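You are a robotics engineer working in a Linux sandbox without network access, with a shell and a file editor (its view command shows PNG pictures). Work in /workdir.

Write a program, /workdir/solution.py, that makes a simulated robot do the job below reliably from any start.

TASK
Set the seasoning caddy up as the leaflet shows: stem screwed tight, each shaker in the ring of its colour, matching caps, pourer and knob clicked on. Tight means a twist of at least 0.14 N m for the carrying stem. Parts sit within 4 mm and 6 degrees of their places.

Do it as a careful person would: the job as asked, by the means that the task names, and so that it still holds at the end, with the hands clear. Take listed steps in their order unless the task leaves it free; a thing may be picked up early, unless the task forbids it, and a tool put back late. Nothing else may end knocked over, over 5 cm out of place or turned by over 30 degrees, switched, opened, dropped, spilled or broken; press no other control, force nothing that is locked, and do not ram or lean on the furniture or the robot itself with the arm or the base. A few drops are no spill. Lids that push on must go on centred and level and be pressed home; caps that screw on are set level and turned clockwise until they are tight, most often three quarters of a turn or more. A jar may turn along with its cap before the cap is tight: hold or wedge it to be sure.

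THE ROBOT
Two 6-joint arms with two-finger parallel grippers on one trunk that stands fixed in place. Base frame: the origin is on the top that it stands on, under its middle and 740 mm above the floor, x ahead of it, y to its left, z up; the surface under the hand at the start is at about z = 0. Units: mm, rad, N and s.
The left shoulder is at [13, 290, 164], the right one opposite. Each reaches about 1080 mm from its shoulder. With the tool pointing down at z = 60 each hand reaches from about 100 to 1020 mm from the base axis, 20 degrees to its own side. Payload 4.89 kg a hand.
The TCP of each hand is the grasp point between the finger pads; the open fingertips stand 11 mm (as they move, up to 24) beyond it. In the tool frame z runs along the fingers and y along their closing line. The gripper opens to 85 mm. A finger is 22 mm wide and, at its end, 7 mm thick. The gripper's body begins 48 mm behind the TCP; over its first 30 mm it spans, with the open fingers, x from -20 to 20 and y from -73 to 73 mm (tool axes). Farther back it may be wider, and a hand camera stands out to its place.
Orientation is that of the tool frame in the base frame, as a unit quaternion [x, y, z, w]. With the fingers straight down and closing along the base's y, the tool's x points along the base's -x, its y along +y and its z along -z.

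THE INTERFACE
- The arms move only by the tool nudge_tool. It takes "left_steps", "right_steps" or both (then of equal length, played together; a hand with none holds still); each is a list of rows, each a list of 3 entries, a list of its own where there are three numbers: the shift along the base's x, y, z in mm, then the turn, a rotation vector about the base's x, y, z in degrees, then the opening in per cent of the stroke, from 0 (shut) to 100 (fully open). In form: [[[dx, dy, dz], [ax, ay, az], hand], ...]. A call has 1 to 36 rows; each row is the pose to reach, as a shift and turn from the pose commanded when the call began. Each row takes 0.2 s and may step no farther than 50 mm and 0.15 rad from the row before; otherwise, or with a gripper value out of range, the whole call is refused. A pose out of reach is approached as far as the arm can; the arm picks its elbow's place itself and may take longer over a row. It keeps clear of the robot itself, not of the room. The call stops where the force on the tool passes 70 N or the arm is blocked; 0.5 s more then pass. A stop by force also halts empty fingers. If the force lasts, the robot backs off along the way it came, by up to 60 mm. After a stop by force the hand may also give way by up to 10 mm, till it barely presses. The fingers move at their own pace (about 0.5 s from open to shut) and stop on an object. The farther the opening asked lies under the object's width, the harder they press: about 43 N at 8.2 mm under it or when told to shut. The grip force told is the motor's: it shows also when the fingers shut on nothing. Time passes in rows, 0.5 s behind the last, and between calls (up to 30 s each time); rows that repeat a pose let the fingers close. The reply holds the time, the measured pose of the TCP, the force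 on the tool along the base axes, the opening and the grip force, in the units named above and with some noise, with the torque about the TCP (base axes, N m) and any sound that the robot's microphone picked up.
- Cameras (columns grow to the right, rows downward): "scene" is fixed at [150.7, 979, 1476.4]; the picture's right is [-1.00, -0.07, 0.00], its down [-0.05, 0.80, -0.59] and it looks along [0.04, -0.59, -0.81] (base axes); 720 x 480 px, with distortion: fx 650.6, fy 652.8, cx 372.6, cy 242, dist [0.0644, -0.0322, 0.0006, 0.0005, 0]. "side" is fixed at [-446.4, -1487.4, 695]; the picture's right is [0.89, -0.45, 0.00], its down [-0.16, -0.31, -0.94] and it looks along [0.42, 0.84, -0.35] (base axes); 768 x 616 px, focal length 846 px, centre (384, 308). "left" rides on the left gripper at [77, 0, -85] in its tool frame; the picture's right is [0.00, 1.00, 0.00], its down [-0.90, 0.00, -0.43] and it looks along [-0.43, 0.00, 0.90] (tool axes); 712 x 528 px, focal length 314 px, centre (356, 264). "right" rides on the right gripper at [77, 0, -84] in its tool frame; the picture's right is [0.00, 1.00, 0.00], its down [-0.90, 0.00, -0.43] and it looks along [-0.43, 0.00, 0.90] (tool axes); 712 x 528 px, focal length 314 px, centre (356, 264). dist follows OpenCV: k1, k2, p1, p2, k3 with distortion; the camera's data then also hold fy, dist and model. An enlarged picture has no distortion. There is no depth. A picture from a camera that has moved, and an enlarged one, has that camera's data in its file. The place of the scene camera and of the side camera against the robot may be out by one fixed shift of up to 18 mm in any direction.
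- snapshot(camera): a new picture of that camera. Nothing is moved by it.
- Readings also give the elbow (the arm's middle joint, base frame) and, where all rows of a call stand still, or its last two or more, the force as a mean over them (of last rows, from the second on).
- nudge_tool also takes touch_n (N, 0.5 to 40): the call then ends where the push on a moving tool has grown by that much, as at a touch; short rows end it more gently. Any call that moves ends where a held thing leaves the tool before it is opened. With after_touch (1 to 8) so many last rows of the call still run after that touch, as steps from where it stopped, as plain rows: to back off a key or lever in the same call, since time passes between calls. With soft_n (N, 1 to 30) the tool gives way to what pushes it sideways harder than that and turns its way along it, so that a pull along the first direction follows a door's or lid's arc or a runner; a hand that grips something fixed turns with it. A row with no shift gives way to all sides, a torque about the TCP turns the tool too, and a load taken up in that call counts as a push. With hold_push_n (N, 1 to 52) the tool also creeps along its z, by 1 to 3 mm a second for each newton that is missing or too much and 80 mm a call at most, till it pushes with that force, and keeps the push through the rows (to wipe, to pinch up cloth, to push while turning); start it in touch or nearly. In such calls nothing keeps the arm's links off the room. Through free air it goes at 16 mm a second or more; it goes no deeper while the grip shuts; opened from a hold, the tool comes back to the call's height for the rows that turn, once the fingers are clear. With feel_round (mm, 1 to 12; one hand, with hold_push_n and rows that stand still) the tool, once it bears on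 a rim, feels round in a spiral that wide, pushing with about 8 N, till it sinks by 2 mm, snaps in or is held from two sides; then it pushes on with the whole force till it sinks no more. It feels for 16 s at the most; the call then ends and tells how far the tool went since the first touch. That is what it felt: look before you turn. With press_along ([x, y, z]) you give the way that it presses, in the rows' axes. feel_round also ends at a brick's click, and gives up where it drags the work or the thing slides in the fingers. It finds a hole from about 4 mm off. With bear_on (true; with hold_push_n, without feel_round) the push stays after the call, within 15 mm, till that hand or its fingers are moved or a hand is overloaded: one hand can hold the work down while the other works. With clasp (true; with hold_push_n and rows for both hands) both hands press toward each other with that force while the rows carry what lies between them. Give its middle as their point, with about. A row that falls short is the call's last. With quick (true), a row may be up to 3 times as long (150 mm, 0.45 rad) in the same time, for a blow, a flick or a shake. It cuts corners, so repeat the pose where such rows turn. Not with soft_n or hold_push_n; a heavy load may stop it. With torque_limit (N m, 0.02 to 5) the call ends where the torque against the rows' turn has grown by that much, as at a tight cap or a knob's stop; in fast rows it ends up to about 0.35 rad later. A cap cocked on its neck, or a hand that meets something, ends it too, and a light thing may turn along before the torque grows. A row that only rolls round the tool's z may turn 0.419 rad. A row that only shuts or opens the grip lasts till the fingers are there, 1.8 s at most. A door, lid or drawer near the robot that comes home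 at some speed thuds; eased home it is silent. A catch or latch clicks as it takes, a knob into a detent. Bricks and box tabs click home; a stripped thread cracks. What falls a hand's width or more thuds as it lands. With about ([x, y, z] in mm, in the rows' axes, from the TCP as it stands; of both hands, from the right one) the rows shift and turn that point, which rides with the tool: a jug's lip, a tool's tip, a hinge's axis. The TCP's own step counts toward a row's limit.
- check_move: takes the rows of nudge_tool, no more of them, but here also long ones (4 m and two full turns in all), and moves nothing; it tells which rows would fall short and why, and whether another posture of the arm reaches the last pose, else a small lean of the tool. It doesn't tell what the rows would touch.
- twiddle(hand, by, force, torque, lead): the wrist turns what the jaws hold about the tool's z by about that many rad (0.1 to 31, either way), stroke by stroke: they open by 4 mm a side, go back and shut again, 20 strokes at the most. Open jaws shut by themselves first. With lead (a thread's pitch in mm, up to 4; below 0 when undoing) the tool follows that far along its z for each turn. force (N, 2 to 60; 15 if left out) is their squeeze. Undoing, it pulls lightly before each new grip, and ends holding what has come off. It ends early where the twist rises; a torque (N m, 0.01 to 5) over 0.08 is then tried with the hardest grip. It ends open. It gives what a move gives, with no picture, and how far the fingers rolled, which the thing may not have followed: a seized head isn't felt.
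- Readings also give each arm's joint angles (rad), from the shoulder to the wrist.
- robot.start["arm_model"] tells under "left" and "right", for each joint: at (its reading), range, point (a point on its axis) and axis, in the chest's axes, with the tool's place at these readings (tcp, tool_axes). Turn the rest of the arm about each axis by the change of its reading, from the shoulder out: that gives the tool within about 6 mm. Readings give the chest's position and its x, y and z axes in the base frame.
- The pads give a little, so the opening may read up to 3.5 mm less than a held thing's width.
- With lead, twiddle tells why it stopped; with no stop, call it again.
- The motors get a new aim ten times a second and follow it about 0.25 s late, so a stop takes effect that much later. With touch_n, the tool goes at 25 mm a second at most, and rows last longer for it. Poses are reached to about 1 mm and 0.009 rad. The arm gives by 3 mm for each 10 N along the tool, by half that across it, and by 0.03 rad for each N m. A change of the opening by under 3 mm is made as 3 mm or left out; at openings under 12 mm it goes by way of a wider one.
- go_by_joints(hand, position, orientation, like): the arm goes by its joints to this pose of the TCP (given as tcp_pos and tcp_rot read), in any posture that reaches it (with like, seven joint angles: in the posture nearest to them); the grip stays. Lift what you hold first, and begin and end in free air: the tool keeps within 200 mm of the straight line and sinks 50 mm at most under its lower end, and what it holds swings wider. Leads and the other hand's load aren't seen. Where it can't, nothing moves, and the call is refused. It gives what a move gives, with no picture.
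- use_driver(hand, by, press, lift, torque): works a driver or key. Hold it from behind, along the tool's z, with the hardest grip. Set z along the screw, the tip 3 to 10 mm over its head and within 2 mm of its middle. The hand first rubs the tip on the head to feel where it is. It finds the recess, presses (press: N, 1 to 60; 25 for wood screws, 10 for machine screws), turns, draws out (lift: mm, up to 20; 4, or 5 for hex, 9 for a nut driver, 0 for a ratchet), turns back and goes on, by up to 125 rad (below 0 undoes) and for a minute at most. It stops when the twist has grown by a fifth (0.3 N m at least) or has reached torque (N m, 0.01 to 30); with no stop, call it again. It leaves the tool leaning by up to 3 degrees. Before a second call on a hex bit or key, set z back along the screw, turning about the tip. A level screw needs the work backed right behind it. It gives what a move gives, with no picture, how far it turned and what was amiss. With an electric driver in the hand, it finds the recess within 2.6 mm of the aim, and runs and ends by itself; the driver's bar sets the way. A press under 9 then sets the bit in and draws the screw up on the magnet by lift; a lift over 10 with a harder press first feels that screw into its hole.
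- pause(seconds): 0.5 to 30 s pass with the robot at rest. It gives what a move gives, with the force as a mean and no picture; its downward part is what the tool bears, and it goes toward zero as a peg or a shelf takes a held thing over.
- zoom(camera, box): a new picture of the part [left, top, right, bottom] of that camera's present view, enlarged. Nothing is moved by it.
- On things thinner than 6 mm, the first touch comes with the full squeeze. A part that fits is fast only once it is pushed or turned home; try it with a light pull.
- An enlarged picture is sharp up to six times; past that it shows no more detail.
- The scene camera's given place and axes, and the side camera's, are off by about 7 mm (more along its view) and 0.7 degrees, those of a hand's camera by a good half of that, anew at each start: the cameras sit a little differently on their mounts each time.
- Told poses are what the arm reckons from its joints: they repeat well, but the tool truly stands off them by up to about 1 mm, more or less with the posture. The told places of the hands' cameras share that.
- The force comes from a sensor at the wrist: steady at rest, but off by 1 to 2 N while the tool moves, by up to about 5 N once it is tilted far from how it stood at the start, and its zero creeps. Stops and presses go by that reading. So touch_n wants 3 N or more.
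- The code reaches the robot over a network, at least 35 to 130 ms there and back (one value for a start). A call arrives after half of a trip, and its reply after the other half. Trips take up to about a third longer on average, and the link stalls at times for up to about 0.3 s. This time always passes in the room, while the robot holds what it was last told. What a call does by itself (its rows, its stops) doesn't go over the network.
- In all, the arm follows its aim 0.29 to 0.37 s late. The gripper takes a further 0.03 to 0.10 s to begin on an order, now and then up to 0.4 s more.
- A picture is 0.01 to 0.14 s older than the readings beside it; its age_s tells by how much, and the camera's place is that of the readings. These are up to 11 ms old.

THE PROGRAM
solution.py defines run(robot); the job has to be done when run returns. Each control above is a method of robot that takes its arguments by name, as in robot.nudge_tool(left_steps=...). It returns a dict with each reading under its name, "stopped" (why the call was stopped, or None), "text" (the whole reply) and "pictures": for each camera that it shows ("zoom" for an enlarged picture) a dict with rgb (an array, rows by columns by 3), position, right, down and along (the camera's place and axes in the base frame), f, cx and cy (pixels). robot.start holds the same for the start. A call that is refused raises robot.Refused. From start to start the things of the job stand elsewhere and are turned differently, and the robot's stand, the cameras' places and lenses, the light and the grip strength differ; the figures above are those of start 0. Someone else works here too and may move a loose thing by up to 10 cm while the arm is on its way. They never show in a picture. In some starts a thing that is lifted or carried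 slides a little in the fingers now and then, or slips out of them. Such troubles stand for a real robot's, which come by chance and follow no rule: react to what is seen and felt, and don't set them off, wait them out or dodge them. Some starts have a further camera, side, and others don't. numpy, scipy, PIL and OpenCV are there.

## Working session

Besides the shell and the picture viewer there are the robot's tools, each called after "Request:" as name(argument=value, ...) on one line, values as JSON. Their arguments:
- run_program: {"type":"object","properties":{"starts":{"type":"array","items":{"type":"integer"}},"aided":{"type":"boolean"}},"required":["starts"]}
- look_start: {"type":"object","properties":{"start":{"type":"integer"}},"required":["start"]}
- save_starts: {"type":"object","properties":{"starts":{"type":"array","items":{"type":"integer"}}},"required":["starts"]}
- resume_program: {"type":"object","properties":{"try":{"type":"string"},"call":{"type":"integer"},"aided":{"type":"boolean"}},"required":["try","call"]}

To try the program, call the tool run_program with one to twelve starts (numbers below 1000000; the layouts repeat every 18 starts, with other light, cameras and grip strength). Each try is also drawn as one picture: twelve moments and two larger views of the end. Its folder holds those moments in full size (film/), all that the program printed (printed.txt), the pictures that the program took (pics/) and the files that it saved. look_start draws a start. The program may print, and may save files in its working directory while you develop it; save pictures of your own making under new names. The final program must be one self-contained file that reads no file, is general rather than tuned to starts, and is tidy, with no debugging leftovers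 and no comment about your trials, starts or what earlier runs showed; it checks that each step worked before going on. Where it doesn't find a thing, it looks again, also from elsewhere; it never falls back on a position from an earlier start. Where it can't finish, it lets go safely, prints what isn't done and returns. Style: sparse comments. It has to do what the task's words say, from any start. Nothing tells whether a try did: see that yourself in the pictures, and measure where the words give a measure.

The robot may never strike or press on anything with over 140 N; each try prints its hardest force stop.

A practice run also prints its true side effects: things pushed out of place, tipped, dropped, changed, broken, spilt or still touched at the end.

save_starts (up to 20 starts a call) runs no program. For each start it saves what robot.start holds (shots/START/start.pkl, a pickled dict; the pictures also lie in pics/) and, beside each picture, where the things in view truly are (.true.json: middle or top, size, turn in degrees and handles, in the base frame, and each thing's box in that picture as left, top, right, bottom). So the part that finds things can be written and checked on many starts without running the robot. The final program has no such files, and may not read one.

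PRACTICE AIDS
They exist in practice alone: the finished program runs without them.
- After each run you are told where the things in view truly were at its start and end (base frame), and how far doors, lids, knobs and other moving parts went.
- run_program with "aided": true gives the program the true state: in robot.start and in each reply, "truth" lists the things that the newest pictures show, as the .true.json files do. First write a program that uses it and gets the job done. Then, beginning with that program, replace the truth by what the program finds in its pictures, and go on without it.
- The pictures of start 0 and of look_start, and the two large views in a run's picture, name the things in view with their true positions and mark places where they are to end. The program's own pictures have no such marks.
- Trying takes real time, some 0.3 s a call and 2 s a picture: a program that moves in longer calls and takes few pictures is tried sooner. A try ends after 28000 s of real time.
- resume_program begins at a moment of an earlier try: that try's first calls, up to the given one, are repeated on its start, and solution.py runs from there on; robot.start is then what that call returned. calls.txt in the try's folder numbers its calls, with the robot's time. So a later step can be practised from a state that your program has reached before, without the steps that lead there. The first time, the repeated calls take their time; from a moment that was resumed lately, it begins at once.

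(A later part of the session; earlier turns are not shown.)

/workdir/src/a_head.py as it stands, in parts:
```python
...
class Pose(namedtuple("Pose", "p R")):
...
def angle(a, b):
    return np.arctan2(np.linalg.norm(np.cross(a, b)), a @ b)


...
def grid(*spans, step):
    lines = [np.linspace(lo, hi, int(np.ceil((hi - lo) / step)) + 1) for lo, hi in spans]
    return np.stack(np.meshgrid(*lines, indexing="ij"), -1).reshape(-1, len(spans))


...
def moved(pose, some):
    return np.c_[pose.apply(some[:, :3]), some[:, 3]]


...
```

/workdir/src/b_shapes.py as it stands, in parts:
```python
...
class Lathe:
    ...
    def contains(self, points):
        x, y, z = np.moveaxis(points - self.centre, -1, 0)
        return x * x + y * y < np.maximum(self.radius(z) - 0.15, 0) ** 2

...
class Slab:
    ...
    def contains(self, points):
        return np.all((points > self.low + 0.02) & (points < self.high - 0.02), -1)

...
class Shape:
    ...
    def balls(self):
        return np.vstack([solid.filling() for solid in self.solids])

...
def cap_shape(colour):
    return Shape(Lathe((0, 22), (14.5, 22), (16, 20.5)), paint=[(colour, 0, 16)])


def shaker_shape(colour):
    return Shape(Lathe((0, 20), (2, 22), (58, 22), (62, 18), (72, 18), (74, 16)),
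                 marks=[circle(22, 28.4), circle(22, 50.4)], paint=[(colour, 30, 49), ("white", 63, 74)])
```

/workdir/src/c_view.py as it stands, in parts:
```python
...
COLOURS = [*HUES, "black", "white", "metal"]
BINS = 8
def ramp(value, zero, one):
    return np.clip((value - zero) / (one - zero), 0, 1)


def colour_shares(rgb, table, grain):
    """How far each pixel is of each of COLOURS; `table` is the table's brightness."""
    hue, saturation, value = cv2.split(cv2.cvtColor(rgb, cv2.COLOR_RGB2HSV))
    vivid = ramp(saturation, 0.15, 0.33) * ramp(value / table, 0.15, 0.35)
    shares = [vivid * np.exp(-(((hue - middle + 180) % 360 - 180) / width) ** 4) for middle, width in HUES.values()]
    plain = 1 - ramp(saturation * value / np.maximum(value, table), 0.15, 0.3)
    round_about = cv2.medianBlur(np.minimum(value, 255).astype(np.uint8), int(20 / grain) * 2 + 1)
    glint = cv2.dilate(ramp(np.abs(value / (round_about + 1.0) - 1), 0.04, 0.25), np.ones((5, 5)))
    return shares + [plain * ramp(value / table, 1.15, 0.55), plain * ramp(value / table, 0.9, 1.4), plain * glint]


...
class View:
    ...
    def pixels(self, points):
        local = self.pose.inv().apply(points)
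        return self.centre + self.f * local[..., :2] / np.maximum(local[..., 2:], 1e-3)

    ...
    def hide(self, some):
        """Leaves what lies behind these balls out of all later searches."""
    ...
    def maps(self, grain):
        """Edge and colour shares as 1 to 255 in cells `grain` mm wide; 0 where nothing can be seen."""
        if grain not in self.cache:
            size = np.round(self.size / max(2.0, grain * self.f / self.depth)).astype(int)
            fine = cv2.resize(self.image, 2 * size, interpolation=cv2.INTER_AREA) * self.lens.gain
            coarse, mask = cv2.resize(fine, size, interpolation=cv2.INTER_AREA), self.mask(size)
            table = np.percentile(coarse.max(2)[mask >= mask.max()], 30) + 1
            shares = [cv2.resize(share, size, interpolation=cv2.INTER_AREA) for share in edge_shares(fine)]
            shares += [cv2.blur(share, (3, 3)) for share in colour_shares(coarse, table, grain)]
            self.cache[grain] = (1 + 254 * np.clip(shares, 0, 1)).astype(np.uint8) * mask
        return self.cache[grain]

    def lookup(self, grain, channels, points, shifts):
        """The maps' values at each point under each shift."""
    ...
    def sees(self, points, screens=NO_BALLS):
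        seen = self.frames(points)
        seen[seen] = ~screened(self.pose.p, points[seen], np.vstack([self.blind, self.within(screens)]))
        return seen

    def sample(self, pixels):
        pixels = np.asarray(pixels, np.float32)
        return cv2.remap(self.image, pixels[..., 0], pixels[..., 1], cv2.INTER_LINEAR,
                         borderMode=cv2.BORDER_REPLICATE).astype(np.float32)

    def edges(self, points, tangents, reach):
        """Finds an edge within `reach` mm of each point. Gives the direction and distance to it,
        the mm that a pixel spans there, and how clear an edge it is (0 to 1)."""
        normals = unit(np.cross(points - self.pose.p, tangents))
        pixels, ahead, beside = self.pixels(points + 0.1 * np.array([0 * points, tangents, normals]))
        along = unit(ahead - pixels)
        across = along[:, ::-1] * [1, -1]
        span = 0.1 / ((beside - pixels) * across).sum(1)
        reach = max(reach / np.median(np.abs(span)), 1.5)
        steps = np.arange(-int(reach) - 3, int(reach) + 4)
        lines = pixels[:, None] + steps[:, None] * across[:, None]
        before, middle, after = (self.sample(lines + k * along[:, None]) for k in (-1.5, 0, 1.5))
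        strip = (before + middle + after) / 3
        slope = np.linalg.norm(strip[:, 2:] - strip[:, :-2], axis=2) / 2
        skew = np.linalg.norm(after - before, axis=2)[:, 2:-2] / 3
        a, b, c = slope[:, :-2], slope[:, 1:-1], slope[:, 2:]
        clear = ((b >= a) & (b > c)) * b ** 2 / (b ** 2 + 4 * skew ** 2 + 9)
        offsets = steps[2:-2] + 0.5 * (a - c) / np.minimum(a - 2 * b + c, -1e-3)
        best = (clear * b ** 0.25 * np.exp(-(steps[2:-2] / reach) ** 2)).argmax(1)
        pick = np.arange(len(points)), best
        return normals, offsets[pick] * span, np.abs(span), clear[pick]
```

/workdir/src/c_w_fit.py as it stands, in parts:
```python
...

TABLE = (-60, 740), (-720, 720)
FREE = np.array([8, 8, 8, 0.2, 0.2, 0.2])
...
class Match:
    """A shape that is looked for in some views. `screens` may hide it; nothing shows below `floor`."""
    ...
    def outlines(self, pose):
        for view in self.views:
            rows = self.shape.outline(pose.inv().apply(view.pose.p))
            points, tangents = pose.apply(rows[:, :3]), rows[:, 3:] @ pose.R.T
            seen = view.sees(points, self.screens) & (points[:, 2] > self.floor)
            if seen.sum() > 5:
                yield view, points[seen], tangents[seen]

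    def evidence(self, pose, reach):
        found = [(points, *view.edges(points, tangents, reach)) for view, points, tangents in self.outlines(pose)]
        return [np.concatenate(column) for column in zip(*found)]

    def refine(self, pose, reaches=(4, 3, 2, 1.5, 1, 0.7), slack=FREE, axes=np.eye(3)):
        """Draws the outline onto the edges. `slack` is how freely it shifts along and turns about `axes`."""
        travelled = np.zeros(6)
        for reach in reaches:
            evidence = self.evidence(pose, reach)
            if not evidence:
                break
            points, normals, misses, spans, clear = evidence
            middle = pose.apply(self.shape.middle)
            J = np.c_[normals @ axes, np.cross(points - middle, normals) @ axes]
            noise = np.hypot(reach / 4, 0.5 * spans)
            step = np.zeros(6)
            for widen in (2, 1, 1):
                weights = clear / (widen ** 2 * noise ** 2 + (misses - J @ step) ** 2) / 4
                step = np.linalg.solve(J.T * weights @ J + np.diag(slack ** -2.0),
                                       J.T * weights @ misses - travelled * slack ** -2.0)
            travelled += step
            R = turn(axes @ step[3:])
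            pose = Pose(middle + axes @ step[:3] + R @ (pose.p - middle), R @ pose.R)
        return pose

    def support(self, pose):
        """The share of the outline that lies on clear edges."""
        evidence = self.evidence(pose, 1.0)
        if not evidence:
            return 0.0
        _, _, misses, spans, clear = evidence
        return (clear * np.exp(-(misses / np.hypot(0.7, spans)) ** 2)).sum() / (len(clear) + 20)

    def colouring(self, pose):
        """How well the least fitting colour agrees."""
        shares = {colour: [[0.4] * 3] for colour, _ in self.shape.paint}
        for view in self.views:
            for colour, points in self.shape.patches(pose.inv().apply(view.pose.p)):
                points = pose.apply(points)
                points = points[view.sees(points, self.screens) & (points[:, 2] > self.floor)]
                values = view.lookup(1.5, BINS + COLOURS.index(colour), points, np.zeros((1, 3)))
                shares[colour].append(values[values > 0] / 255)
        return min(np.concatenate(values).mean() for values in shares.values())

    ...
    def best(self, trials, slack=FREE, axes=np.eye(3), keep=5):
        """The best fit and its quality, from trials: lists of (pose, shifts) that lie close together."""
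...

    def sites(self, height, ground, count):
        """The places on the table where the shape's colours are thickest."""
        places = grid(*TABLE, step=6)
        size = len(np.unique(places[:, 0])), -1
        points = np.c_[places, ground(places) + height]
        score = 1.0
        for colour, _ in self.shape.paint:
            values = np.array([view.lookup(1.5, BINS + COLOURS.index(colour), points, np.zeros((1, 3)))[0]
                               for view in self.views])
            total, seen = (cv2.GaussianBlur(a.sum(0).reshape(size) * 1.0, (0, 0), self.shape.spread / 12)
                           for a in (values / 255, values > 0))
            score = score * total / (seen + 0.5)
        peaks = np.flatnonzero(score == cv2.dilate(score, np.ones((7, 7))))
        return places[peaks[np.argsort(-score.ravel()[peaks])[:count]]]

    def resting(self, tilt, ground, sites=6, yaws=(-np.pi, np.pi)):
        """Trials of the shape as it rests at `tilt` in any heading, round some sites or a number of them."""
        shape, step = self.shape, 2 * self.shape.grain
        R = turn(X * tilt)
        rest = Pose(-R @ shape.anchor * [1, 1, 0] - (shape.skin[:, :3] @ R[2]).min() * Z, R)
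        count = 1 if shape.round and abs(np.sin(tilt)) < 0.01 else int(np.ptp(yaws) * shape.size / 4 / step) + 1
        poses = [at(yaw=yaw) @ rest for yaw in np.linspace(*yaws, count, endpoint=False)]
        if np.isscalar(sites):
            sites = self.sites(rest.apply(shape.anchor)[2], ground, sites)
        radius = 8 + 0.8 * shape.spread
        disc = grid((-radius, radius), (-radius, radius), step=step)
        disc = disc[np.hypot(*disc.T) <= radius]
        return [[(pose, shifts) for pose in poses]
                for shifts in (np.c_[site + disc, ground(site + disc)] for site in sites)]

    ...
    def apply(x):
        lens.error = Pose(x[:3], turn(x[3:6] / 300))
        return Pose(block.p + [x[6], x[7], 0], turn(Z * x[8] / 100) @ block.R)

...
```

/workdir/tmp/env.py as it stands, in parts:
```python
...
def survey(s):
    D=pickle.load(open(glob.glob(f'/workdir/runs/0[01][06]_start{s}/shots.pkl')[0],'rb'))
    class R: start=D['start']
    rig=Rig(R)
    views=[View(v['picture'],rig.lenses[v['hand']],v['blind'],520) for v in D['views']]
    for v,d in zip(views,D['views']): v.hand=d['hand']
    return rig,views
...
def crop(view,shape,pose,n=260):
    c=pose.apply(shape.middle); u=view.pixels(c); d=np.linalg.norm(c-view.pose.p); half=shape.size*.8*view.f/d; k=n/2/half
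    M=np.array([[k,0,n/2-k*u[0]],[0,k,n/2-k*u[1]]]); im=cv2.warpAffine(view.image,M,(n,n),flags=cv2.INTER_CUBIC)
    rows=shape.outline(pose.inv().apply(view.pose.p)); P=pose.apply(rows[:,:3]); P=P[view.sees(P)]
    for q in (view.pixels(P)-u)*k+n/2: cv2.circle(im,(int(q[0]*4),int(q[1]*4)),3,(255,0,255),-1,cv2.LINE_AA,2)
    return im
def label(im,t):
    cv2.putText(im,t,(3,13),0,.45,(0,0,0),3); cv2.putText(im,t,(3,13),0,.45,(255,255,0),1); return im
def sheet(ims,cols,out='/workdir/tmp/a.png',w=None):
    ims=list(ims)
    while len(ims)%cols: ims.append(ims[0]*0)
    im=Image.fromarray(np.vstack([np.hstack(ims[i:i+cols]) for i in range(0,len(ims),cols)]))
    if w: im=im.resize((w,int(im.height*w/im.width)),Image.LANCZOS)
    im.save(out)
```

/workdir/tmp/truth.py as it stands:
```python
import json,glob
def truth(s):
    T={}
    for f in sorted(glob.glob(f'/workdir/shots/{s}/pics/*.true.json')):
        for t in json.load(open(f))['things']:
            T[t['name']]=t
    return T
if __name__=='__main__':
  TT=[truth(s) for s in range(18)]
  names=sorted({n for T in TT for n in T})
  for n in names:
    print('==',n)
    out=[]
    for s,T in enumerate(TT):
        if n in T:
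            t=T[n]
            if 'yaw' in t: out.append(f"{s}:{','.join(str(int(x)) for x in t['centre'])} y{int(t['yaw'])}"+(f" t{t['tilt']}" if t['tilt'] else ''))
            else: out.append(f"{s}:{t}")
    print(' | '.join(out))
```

```bash
cd /workdir; cat > tmp/s5.py <<'E'
exec(open('/workdir/tmp/env.py').read())
yawof=lambda P: np.degrees(np.arctan2(P.R[1,0],P.R[0,0]))
SH={'paprika shaker':shaker_shape('red'),'garlic shaker':shaker_shape('yellow'),'salt shaker':shaker_shape('blue'),'pepper shaker':shaker_shape('black'),
'oil cruet':CRUET,'red cap':cap_shape('red'),'yellow cap':cap_shape('yellow'),'blue cap':cap_shape('blue'),'wooden knob':KNOB,'black cap':cap_shape('black'),
'carrying stem':STEM,'measuring scoop':SCOOP,'oil pourer':POURER}
for s in map(int,sys.argv[1:]):
    rig,V=survey(s); T=truth(s%18); C=pickle.load(open(f'/workdir/tmp/cal_{s}.pkl','rb'))
    for h in HANDS: rig.lenses[h].error=Pose(*C['lens'][h][0]); rig.lenses[h].gain=C['lens'][h][1]
    B,L=Pose(*C['block']),Pose(*C['leaflet'])
    slabs=[(B,BLOCK)]
    def ground(p):
        z=np.zeros(len(p))
        for P,sh in slabs:
            z=np.maximum(z,sh.solids[0].contains(P.inv().apply(np.c_[p,np.ones(len(p))]))*sh.solids[0].high[2])
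        return z
    for v in V: v.hide(moved(L,LEAFLET.balls))
    t0=time.time(); o=f'{s} '
    for n,sh in (('cap board',PEG_BOARD),('shaker board',BOARD)):
        m=Match(sh,V); q,P=m.best(m.resting(0,lambda p:np.zeros(len(p)),np.array([[340,-330 if sh is PEG_BOARD else 280]])),FLAT,keep=6); slabs.append((P,sh))
        o+=f'{n} {q:.2f} {P.p[:2].round()} {yawof(P):.0f} ({T.get(n,{}).get("centre")}) '
    print(o,'%.1f'%(time.time()-t0))
    screens=moved(L,LEAFLET.balls); ims=[]; o=''
    for n,sh in SH.items():
        t0=time.time(); m=Match(sh,V,screens); res=[]
        for tilt in (0,90):
            res.append(m.best(m.resting(tilt*DEG,ground,5)))
        t=T[n]; err=lambda P: np.linalg.norm(P.apply(sh.middle)-t['centre'])
        q,P=max(res,key=lambda r:r[0])
        terr=abs(np.degrees(angle(P.axis,Z))-t['tilt'])
        bad=err(P)>5 or terr>10
        o+=f"{n.split()[0][:6]}:{'!!' if bad else ''}{q:.2f}/{min(r[0] for r in res):.2f} e{err(P):.0f} t{terr:.0f} {time.time()-t0:.0f}s  "
        if bad:
            vs=sorted([v for v in V if v.sees(P.apply(sh.middle)[None])[0]],key=lambda v:np.linalg.norm(v.pixels(P.apply(sh.middle))-v.centre))[:2]
            for i,v in enumerate(vs): Image.fromarray(label(crop(v,sh,P,200),f'{s} {n} {q:.2f}')).save(f'/workdir/tmp/bad_{s}_{n.split()[0]}{i}.png')
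        b=moved(P,sh.balls); screens=np.vstack([screens,b])
        for v in V: v.hide(b)
    print('   ',o,flush=True)
E
rm -f tmp/bad_*; (python tmp/s5.py $(seq 18 21) > tmp/o1 & python tmp/s5.py $(seq 22 25) > tmp/o2; wait); cat tmp/o1 tmp/o2
```

```text
18 cap board 0.52 [ 353. -399.] -90 (None) shaker board 0.50 [324. 241.] 174 ([323.0, 240.0, 4.0])  5.1
    paprik:0.66/0.22 e2 t1 1s  garlic:0.62/0.12 e2 t0 2s  salt:0.58/0.09 e2 t1 2s  pepper:0.64/0.19 e2 t1 2s  oil:0.56/0.17 e3 t0 2s  red:0.82/0.27 e4 t1 1s  yellow:0.69/0.28 e4 t0 1s  blue:0.82/0.33 e3 t1 1s  wooden:0.82/0.24 e3 t0 1s  black:0.68/0.28 e3 t0 1s  carryi:0.55/0.24 e2 t0 2s  measur:0.57/0.27 e2 t0 5s  oil:!!0.29/0.21 e674 t85 1s  
19 cap board 0.49 [ 354. -399.] -90 ([353.0, -400.0, 13.0]) shaker board 0.52 [315. 218.] -89 (None)  6.3
    paprik:0.61/0.19 e1 t0 2s  garlic:0.61/0.11 e1 t0 3s  salt:0.54/0.24 e1 t1 2s  pepper:0.58/0.18 e0 t1 3s  oil:0.52/0.20 e2 t1 4s  red:0.77/0.35 e2 t2 1s  yellow:0.60/0.32 e3 t3 1s  blue:0.78/0.36 e2 t2 1s  wooden:0.76/0.24 e3 t0 1s  black:0.67/0.28 e1 t1 1s  carryi:!!0.29/0.21 e336 t83 4s  measur:0.58/0.31 e0 t1 8s  oil:!!0.27/0.24 e482 t6 2s  
20 cap board 0.46 [ 353. -299.] -89 (None) shaker board 0.54 [331. 316.] 173 (None)  4.5
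    paprik:0.54/0.16 e2 t1 1s  garlic:!!0.63/0.11 e105 t1 2s  salt:0.55/0.11 e2 t1 2s  pepper:!!0.15/0.11 e624 t105 2s  oil:0.44/0.17 e3 t0 3s  red:0.61/0.28 e2 t6 1s  yellow:0.51/0.22 e1 t7 1s  blue:0.72/0.25 e4 t0 1s  wooden:!!0.54/0.24 e6 t2 1s  black:!!0.25/0.18 e187 t85 1s  carryi:0.54/0.42 e4 t0 2s  measur:0.65/0.37 e1 t0 4s  oil:!!0.39/0.22 e558 t3 1s  
21 cap board 0.36 [ 374. -245.] -89 ([374.0, -245.0, 13.0]) shaker board 0.30 [330. 362.] -2 (None)  4.7
    paprik:0.60/0.20 e2 t1 2s  garlic:0.58/0.08 e2 t1 4s  salt:0.53/0.33 e2 t1 2s  pepper:0.57/0.17 e2 t1 2s  oil:0.51/0.22 e2 t1 3s  red:0.59/0.30 e2 t2 1s  yellow:0.56/0.25 e1 t1 1s  blue:0.75/0.31 e1 t0 1s  wooden:0.60/0.31 e2 t2 1s  black:!!0.28/0.15 e516 t107 1s  carryi:0.53/0.29 e3 t0 3s  measur:0.58/0.45 e2 t1 4s  oil:0.39/0.24 e3 t1 1s  
22 cap board 0.49 [ 354. -299.] -90 (None) shaker board 0.54 [324. 325.] -90 (None)  5.9
    paprik:0.65/0.20 e1 t0 1s  garlic:0.66/0.11 e1 t1 2s  salt:0.65/0.07 e1 t1 2s  pepper:!!0.20/0.12 e44 t2 2s  oil:0.55/0.18 e1 t0 4s  red:0.67/0.31 e2 t2 1s  yellow:0.64/0.27 e2 t2 1s  blue:0.82/0.27 e2 t0 2s  wooden:0.80/0.23 e2 t0 1s  black:0.72/0.54 e2 t1 1s  carryi:0.64/0.34 e2 t0 4s  measur:0.65/0.31 e1 t0 4s  oil:!!0.41/0.22 e683 t6 1s  
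23 cap board 0.42 [ 315. -327.] -86 ([316.0, -327.0, 13.0]) shaker board 0.56 [265. 282.] -177 (None)  6.8
    paprik:0.59/0.21 e1 t1 2s  garlic:0.57/0.14 e1 t1 3s  salt:0.58/0.09 e1 t1 3s  pepper:!!0.28/0.23 e322 t1 2s  oil:0.50/0.19 e2 t0 3s  red:0.76/0.33 e1 t1 1s  yellow:0.72/0.23 e1 t2 1s  blue:0.80/0.25 e2 t1 1s  wooden:0.81/0.19 e1 t1 1s  black:0.73/0.34 e1 t1 1s  carryi:!!0.38/0.29 e998 t3 3s  measur:0.71/0.33 e2 t1 10s  oil:0.51/0.25 e1 t2 2s  
24 cap board 0.43 [ 381. -287.] -86 ([382.0, -287.0, 13.0]) shaker board 0.49 [287. 330.] 95 (None)  7.3
    paprik:!!0.18/0.17 e777 t6 2s  garlic:0.54/0.17 e1 t1 3s  salt:0.55/0.07 e1 t1 2s  pepper:0.48/0.18 e4 t2 2s  oil:0.54/0.18 e2 t0 2s  red:0.69/0.32 e2 t2 1s  yellow:0.56/0.28 e2 t3 1s  blue:0.69/0.22 e2 t0 1s  wooden:0.54/0.24 e1 t1 1s  black:0.58/0.29 e2 t1 1s  carryi:0.43/0.31 e5 t1 3s  measur:0.60/0.32 e2 t2 5s  oil:!!0.32/0.20 e660 t4 1s  
25 cap board 0.41 [ 302. -350.] -90 (None) shaker board 0.62 [273. 275.] -180 (None)  6.3
    paprik:0.54/0.20 e1 t1 1s  garlic:0.56/0.07 e1 t1 2s  salt:0.61/0.11 e2 t1 2s  pepper:0.40/0.18 e3 t0 2s  oil:0.52/0.16 e1 t0 3s  red:0.57/0.20 e2 t2 1s  yellow:0.59/0.36 e2 t4 1s  blue:0.67/0.31 e1 t1 1s  wooden:0.71/0.26 e2 t0 1s  black:0.59/0.33 e2 t1 1s  carryi:!!0.27/0.25 e730 t90 2s  measur:!!0.33/0.22 e246 t102 5s  oil:0.36/0.24 e2 t2 1s  
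```

```bash
cd /workdir; cat > tmp/s6.py <<'E'
exec(open('/workdir/tmp/env.py').read())
ims=[]
for s in map(int,sys.argv[1:]):
    rig,V=survey(s); T=truth(s%18); C=pickle.load(open(f'/workdir/tmp/cal_{s}.pkl','rb'))
    for h in HANDS: rig.lenses[h].error=Pose(*C['lens'][h][0]); rig.lenses[h].gain=C['lens'][h][1]
    B,L=Pose(*C['block']),Pose(*C['leaflet'])
    for v in V: v.hide(moved(L,LEAFLET.balls))
    G=grid(*TABLE,step=3); size=len(np.unique(G[:,0])),-1; P=np.c_[G,np.full(len(G),15.)]
    acc=0;cnt=0
    for v in V:
        ok=v.lookup(1.5,0,P,np.zeros((1,3)))[0]>0; c=v.sample(v.pixels(P).reshape(*size,2)); acc=acc+c*ok.reshape(*size,1); cnt=cnt+ok.reshape(*size,1)
    ims.append((acc/np.maximum(cnt,1)).astype(np.uint8))
    for col in('black','metal'):
        vals=np.array([v.lookup(1.5,BINS+COLOURS.index(col),P,np.zeros((1,3)))[0] for v in V])
        m=(vals.sum(0)/((vals>0).sum(0)+.3)).reshape(size); ims.append(np.dstack([m]*3).astype(np.uint8))
sheet(ims,3)
E
python tmp/s6.py 19 20 23 25
```

```text
(no output)
```

View /workdir/tmp/a.png

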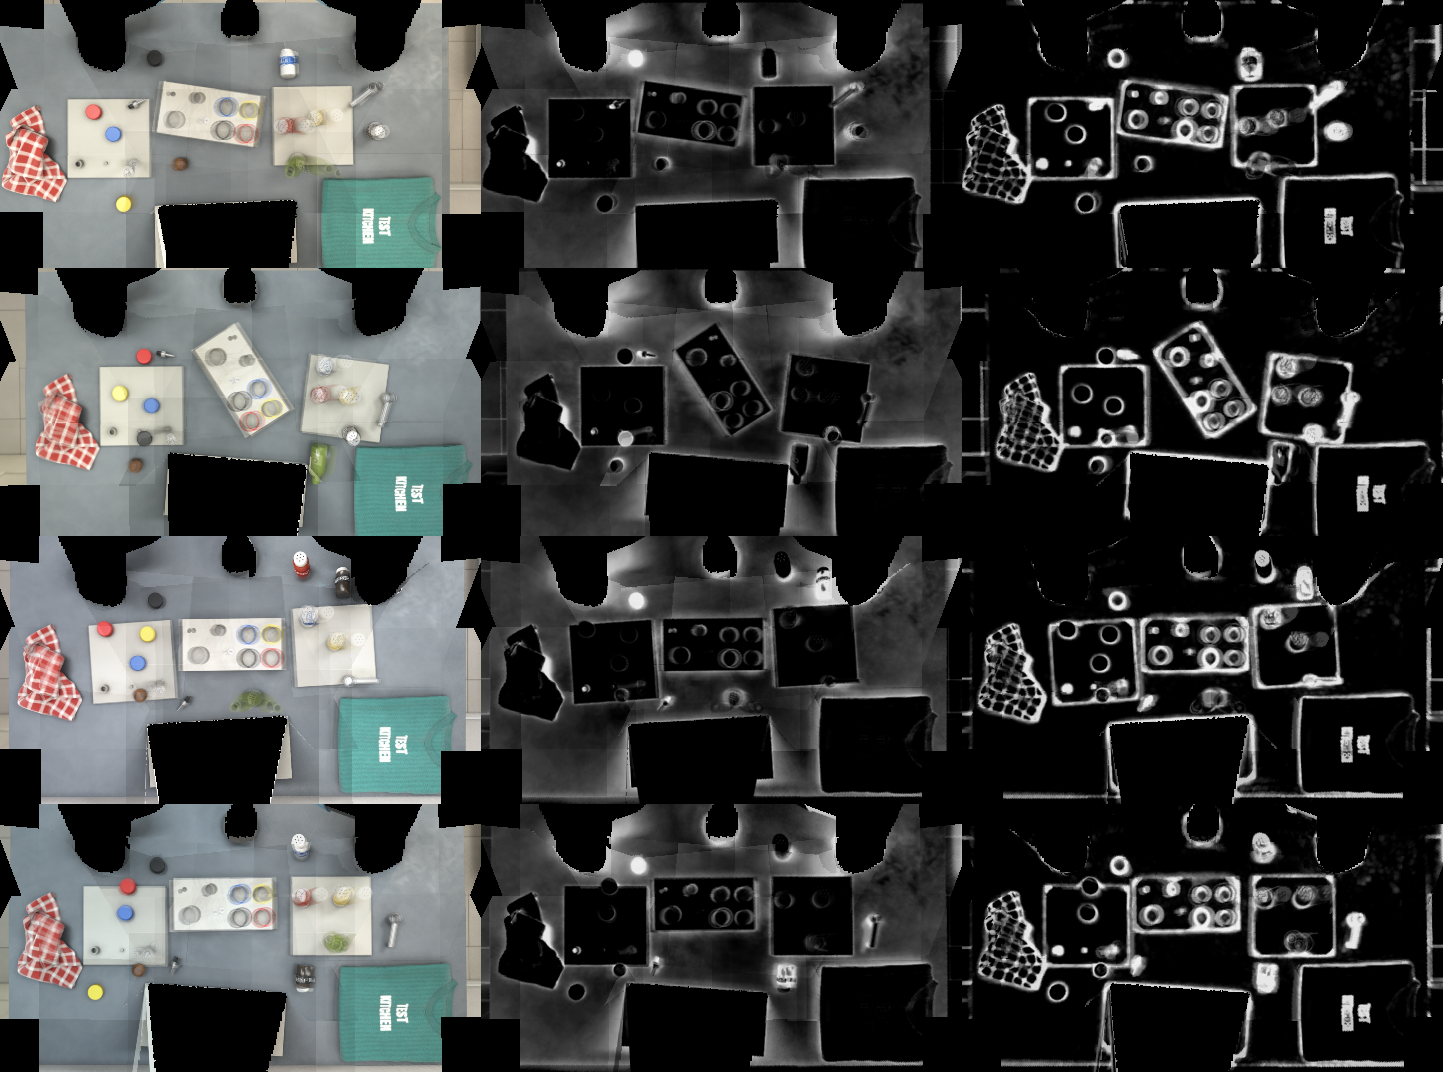

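```bash
cd /workdir; python - <<'E'
s=open('src/c_view.py').read()
s=s.replace('''    round_about = cv2.medianBlur(np.minimum(value, 255).astype(np.uint8), int(20 / grain) * 2 + 1)
    glint = cv2.dilate(ramp(np.abs(value / (round_about + 1.0) - 1), 0.04, 0.25), np.ones((5, 5)))
''','').replace('plain * glint]','plain]').replace('def colour_shares(rgb, table, grain)','def colour_shares(rgb, table)').replace('colour_shares(coarse, table, grain)','colour_shares(coarse, table)')
s=s.replace('''        return normals, offsets[pick] * span, np.abs(span), clear[pick]''','''        return normals, offsets[pick] * span, np.abs(span), clear[pick], np.arctan2(along[:, 1], along[:, 0])''')
s=s.replace('''        the mm that a pixel spans there, and how clear an edge it is (0 to 1)."""''','''        the mm that a pixel spans there, how clear an edge it is (0 to 1) and its heading in the picture."""''')
open('src/c_view.py','w').write(s)
s=open('src/c_w_fit.py').read()
a=s.index('    def support('); b=s.index('    def colouring(')
s=s[:a]+'''    def support(self, pose):
        """The share of the outline that lies on clear edges, in which each direction counts alike."""
        hits, counts = np.zeros(4), np.full(4, 8.0)
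        for view, points, tangents in self.outlines(pose):
            _, misses, spans, clear, heading = view.edges(points, tangents, 1.0)
            sector = np.round((heading - np.angle(np.exp(2j * heading).sum()) / 2) * 4 / np.pi).astype(int) % 4
            hits += np.bincount(sector, clear * np.exp(-(misses / np.hypot(0.7, spans)) ** 2), 4)
            counts += np.bincount(sector, None, 4)
        return np.average(np.sqrt(hits / counts), weights=np.sqrt(counts)) ** 2

'''+s[b:]
a=s.index('    def evidence('); b=s.index('    def refine(')
s=s[:a]+s[b:]
s=s.replace('''            evidence = self.evidence(pose, reach)
            if not evidence:
                break
            points, normals, misses, spans, clear = evidence
''','''            found = [(points, *view.edges(points, tangents, reach)) for view, points, tangents in self.outlines(pose)]
            if not found:
                break
            points, normals, misses, spans, clear, _ = map(np.concatenate, zip(*found))
''')
s=s.replace("[[0.4] * 3]","[[0.1] * 6]")
a=s.index('    def sites('); b=s.index('    def resting(')
s=s[:a]+'''    def sites(self, height, ground):
        """Places on the table with the shape's colours and a closed outline, the likeliest first."""
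        places = grid(*TABLE, step=5)
        size = len(np.unique(places[:, 0])), -1
        points = np.c_[places, ground(places) + height]
        colours = [BINS + COLOURS.index(colour) for colour, _ in self.shape.paint]
        total = seen = 0
        for view in self.views:
            values = view.lookup(1.5, np.r_[:BINS, colours][:, None], points, np.zeros((1, 3))) / np.float32(255)
            sharp = np.dstack([value.reshape(size) for value in (*values, np.sign(values[0]))])
            soft = cv2.GaussianBlur(sharp, (0, 0), self.shape.spread / 7)
            closed = np.exp(np.log(soft[..., :BINS] + 1e-4).mean(2, keepdims=True))
            total, seen = total + np.dstack([closed, soft[..., BINS:-1]]), seen + soft[..., -1:]
        score = (total / (seen + 0.5)).prod(2)
        peaks = np.flatnonzero((score == cv2.dilate(score, np.ones((9, 9)))) & (score > 0.02 * score.max()))
        return places[peaks[np.argsort(-score.ravel()[peaks])]]

'''+s[b:]
s=s.replace("sites=6, yaws","sites=slice(5), yaws").replace('''        if np.isscalar(sites):
            sites = self.sites(rest.apply(shape.anchor)[2], ground, sites)''','''        if isinstance(sites, slice):
            sites = self.sites(rest.apply(shape.anchor)[2], ground)[sites]''').replace("round some sites or a number of them","round given sites or a slice of the likeliest")
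s=s.replace("TABLE = (-60, 740), (-720, 720)","TABLE = (-40, 720), (-660, 660)")
open('src/c_w_fit.py','w').write(s)
E
cat > tmp/s7.py <<'E'
exec(open('/workdir/tmp/s5.py').read().split("for s in map")[0])
for s in map(int,sys.argv[1:]):
    rig,V=survey(s); T=truth(s%18); C=pickle.load(open(f'/workdir/tmp/cal_{s}.pkl','rb'))
    for h in HANDS: rig.lenses[h].error=Pose(*C['lens'][h][0]); rig.lenses[h].gain=C['lens'][h][1]
    B,L=Pose(*C['block']),Pose(*C['leaflet'])
    for v in V: v.hide(moved(L,LEAFLET.balls))
    o=f'{s} '
    for n,sh in SH.items():
        t=T[n]; m=Match(sh,V); c=np.array(t['centre']); up=t['tilt']<45
        P=at(c,t['yaw']*DEG)@at(-sh.middle); a=P.apply(sh.anchor) if up else c
        S=m.sites(a[2],lambda p:np.zeros(len(p))); d=np.linalg.norm(S-a[:2],axis=1); r=8+.8*sh.spread
        k=np.flatnonzero(d<r+(0 if up else 5)); o+=f"{n[:4]}:{k[0] if len(k) else '!!'+str(d.argmin())}({d.min():.0f}/{r:.0f}) "
        b=moved(P,sh.balls) if up else balls(c,sh.size/2*.8)
        for v in V: v.hide(b)
    print(o,flush=True)
E
time (python tmp/s7.py $(seq 18 26) > tmp/o1 & python tmp/s7.py $(seq 27 35) > tmp/o2; wait); cat tmp/o1 tmp/o2
```

```text
18 papr:1(10/28) garl:0(16/28) salt:2(16/28) pepp:0(8/28) oil :0(3/40) red :3(11/23) yell:0(9/23) blue:0(8/23) wood:0(4/23) blac:2(13/23) carr:4(13/38) meas:1(25/37) oil :5(16/21) 
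19 papr:1(4/28) garl:0(9/28) salt:0(8/28) pepp:0(5/28) oil :0(8/40) red :5(11/23) yell:0(7/23) blue:0(7/23) wood:0(1/23) blac:0(13/23) carr:5(9/38) meas:1(24/37) oil :4(15/21) 
20 papr:2(12/28) garl:0(12/28) salt:2(19/28) pepp:1(7/28) oil :0(8/40) red :5(7/23) yell:0(6/23) blue:0(7/23) wood:0(3/23) blac:2(10/23) carr:5(13/38) meas:3(22/37) oil :0(20/21) 
21 papr:2(14/28) garl:0(14/28) salt:1(7/28) pepp:0(6/28) oil :0(11/40) red :4(7/23) yell:0(10/23) blue:0(6/23) wood:0(1/23) blac:3(12/23) carr:2(17/38) meas:3(21/37) oil :0(7/21) 
22 papr:2(9/28) garl:0(15/28) salt:2(24/28) pepp:1(19/28) oil :0(3/40) red :5(8/23) yell:0(3/23) blue:0(7/23) wood:0(3/23) blac:2(11/23) carr:7(5/38) meas:3(23/37) oil :8(14/21) 
23 papr:4(4/28) garl:0(16/28) salt:2(23/28) pepp:8(25/28) oil :0(17/40) red :3(10/23) yell:0(6/23) blue:0(6/23) wood:0(2/23) blac:0(11/23) carr:4(10/38) meas:3(28/37) oil :0(9/21) 
24 papr:3(11/28) garl:0(12/28) salt:2(18/28) pepp:0(4/28) oil :0(9/40) red :4(4/23) yell:0(7/23) blue:0(2/23) wood:0(1/23) blac:0(9/23) carr:6(9/38) meas:2(26/37) oil :7(13/21) 
25 papr:3(8/28) garl:0(15/28) salt:2(15/28) pepp:0(9/28) oil :0(9/40) red :3(7/23) yell:0(8/23) blue:0(6/23) wood:0(1/23) blac:0(10/23) carr:5(12/38) meas:2(25/37) oil :0(8/21) 
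26 papr:2(12/28) garl:0(15/28) salt:0(11/28) pepp:0(7/28) oil :0(10/40) red :5(7/23) yell:0(9/23) blue:0(5/23) wood:0(3/23) blac:6(7/23) carr:6(18/38) meas:2(22/37) oil :0(15/21) 
27 papr:2(11/28) garl:0(11/28) salt:2(23/28) pepp:0(1/28) oil :0(11/40) red :4(6/23) yell:0(9/23) blue:0(3/23) wood:0(3/23) blac:0(13/23) carr:5(12/38) meas:1(17/37) oil :0(8/21) 
28 papr:1(7/28) garl:2(15/28) salt:2(11/28) pepp:3(16/28) oil :0(9/40) red :4(9/23) yell:0(8/23) blue:0(5/23) wood:0(4/23) blac:0(15/23) carr:1(32/38) meas:5(22/37) oil :5(17/21) 
29 papr:2(9/28) garl:0(17/28) salt:1(11/28) pepp:0(8/28) oil :0(5/40) red :3(6/23) yell:0(8/23) blue:0(5/23) wood:0(2/23) blac:3(8/23) carr:6(7/38) meas:1(12/37) oil :0(15/21) 
30 papr:1(8/28) garl:0(17/28) salt:0(7/28) pepp:0(5/28) oil :0(16/40) red :4(10/23) yell:0(4/23) blue:0(6/23) wood:0(4/23) blac:2(11/23) carr:3(7/38) meas:4(30/37) oil :0(11/21) 
31 papr:2(10/28) garl:0(11/28) salt:2(21/28) pepp:0(6/28) oil :0(27/40) red :3(7/23) yell:0(8/23) blue:0(4/23) wood:0(1/23) blac:2(13/23) carr:1(19/38) meas:3(33/37) oil :2(15/21) 
32 papr:2(7/28) garl:0(12/28) salt:2(24/28) pepp:0(8/28) oil :0(18/40) red :3(8/23) yell:0(6/23) blue:0(6/23) wood:0(6/23) blac:0(11/23) carr:5(7/38) meas:2(11/37) oil :6(13/21) 
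33 papr:1(5/28) garl:0(9/28) salt:2(19/28) pepp:0(7/28) oil :0(9/40) red :3(9/23) yell:0(10/23) blue:0(9/23) wood:0(6/23) blac:2(12/23) carr:3(5/38) meas:4(24/37) oil :9(14/21) 
34 papr:1(12/28) garl:1(15/28) salt:2(21/28) pepp:0(6/28) oil :0(6/40) red :3(5/23) yell:0(11/23) blue:0(8/23) wood:0(3/23) blac:0(9/23) carr:2(2/38) meas:6(24/37) oil :0(13/21) 
35 papr:4(9/28) garl:1(9/28) salt:2(20/28) pepp:0(10/28) oil :0(3/40) red :4(6/23) yell:0(9/23) blue:0(5/23) wood:0(2/23) blac:1(8/23) carr:7(5/38) meas:3(30/37) oil :1(18/21) 
real	0m46.473s
user	1m23.036s
sys	0m2.022s
```

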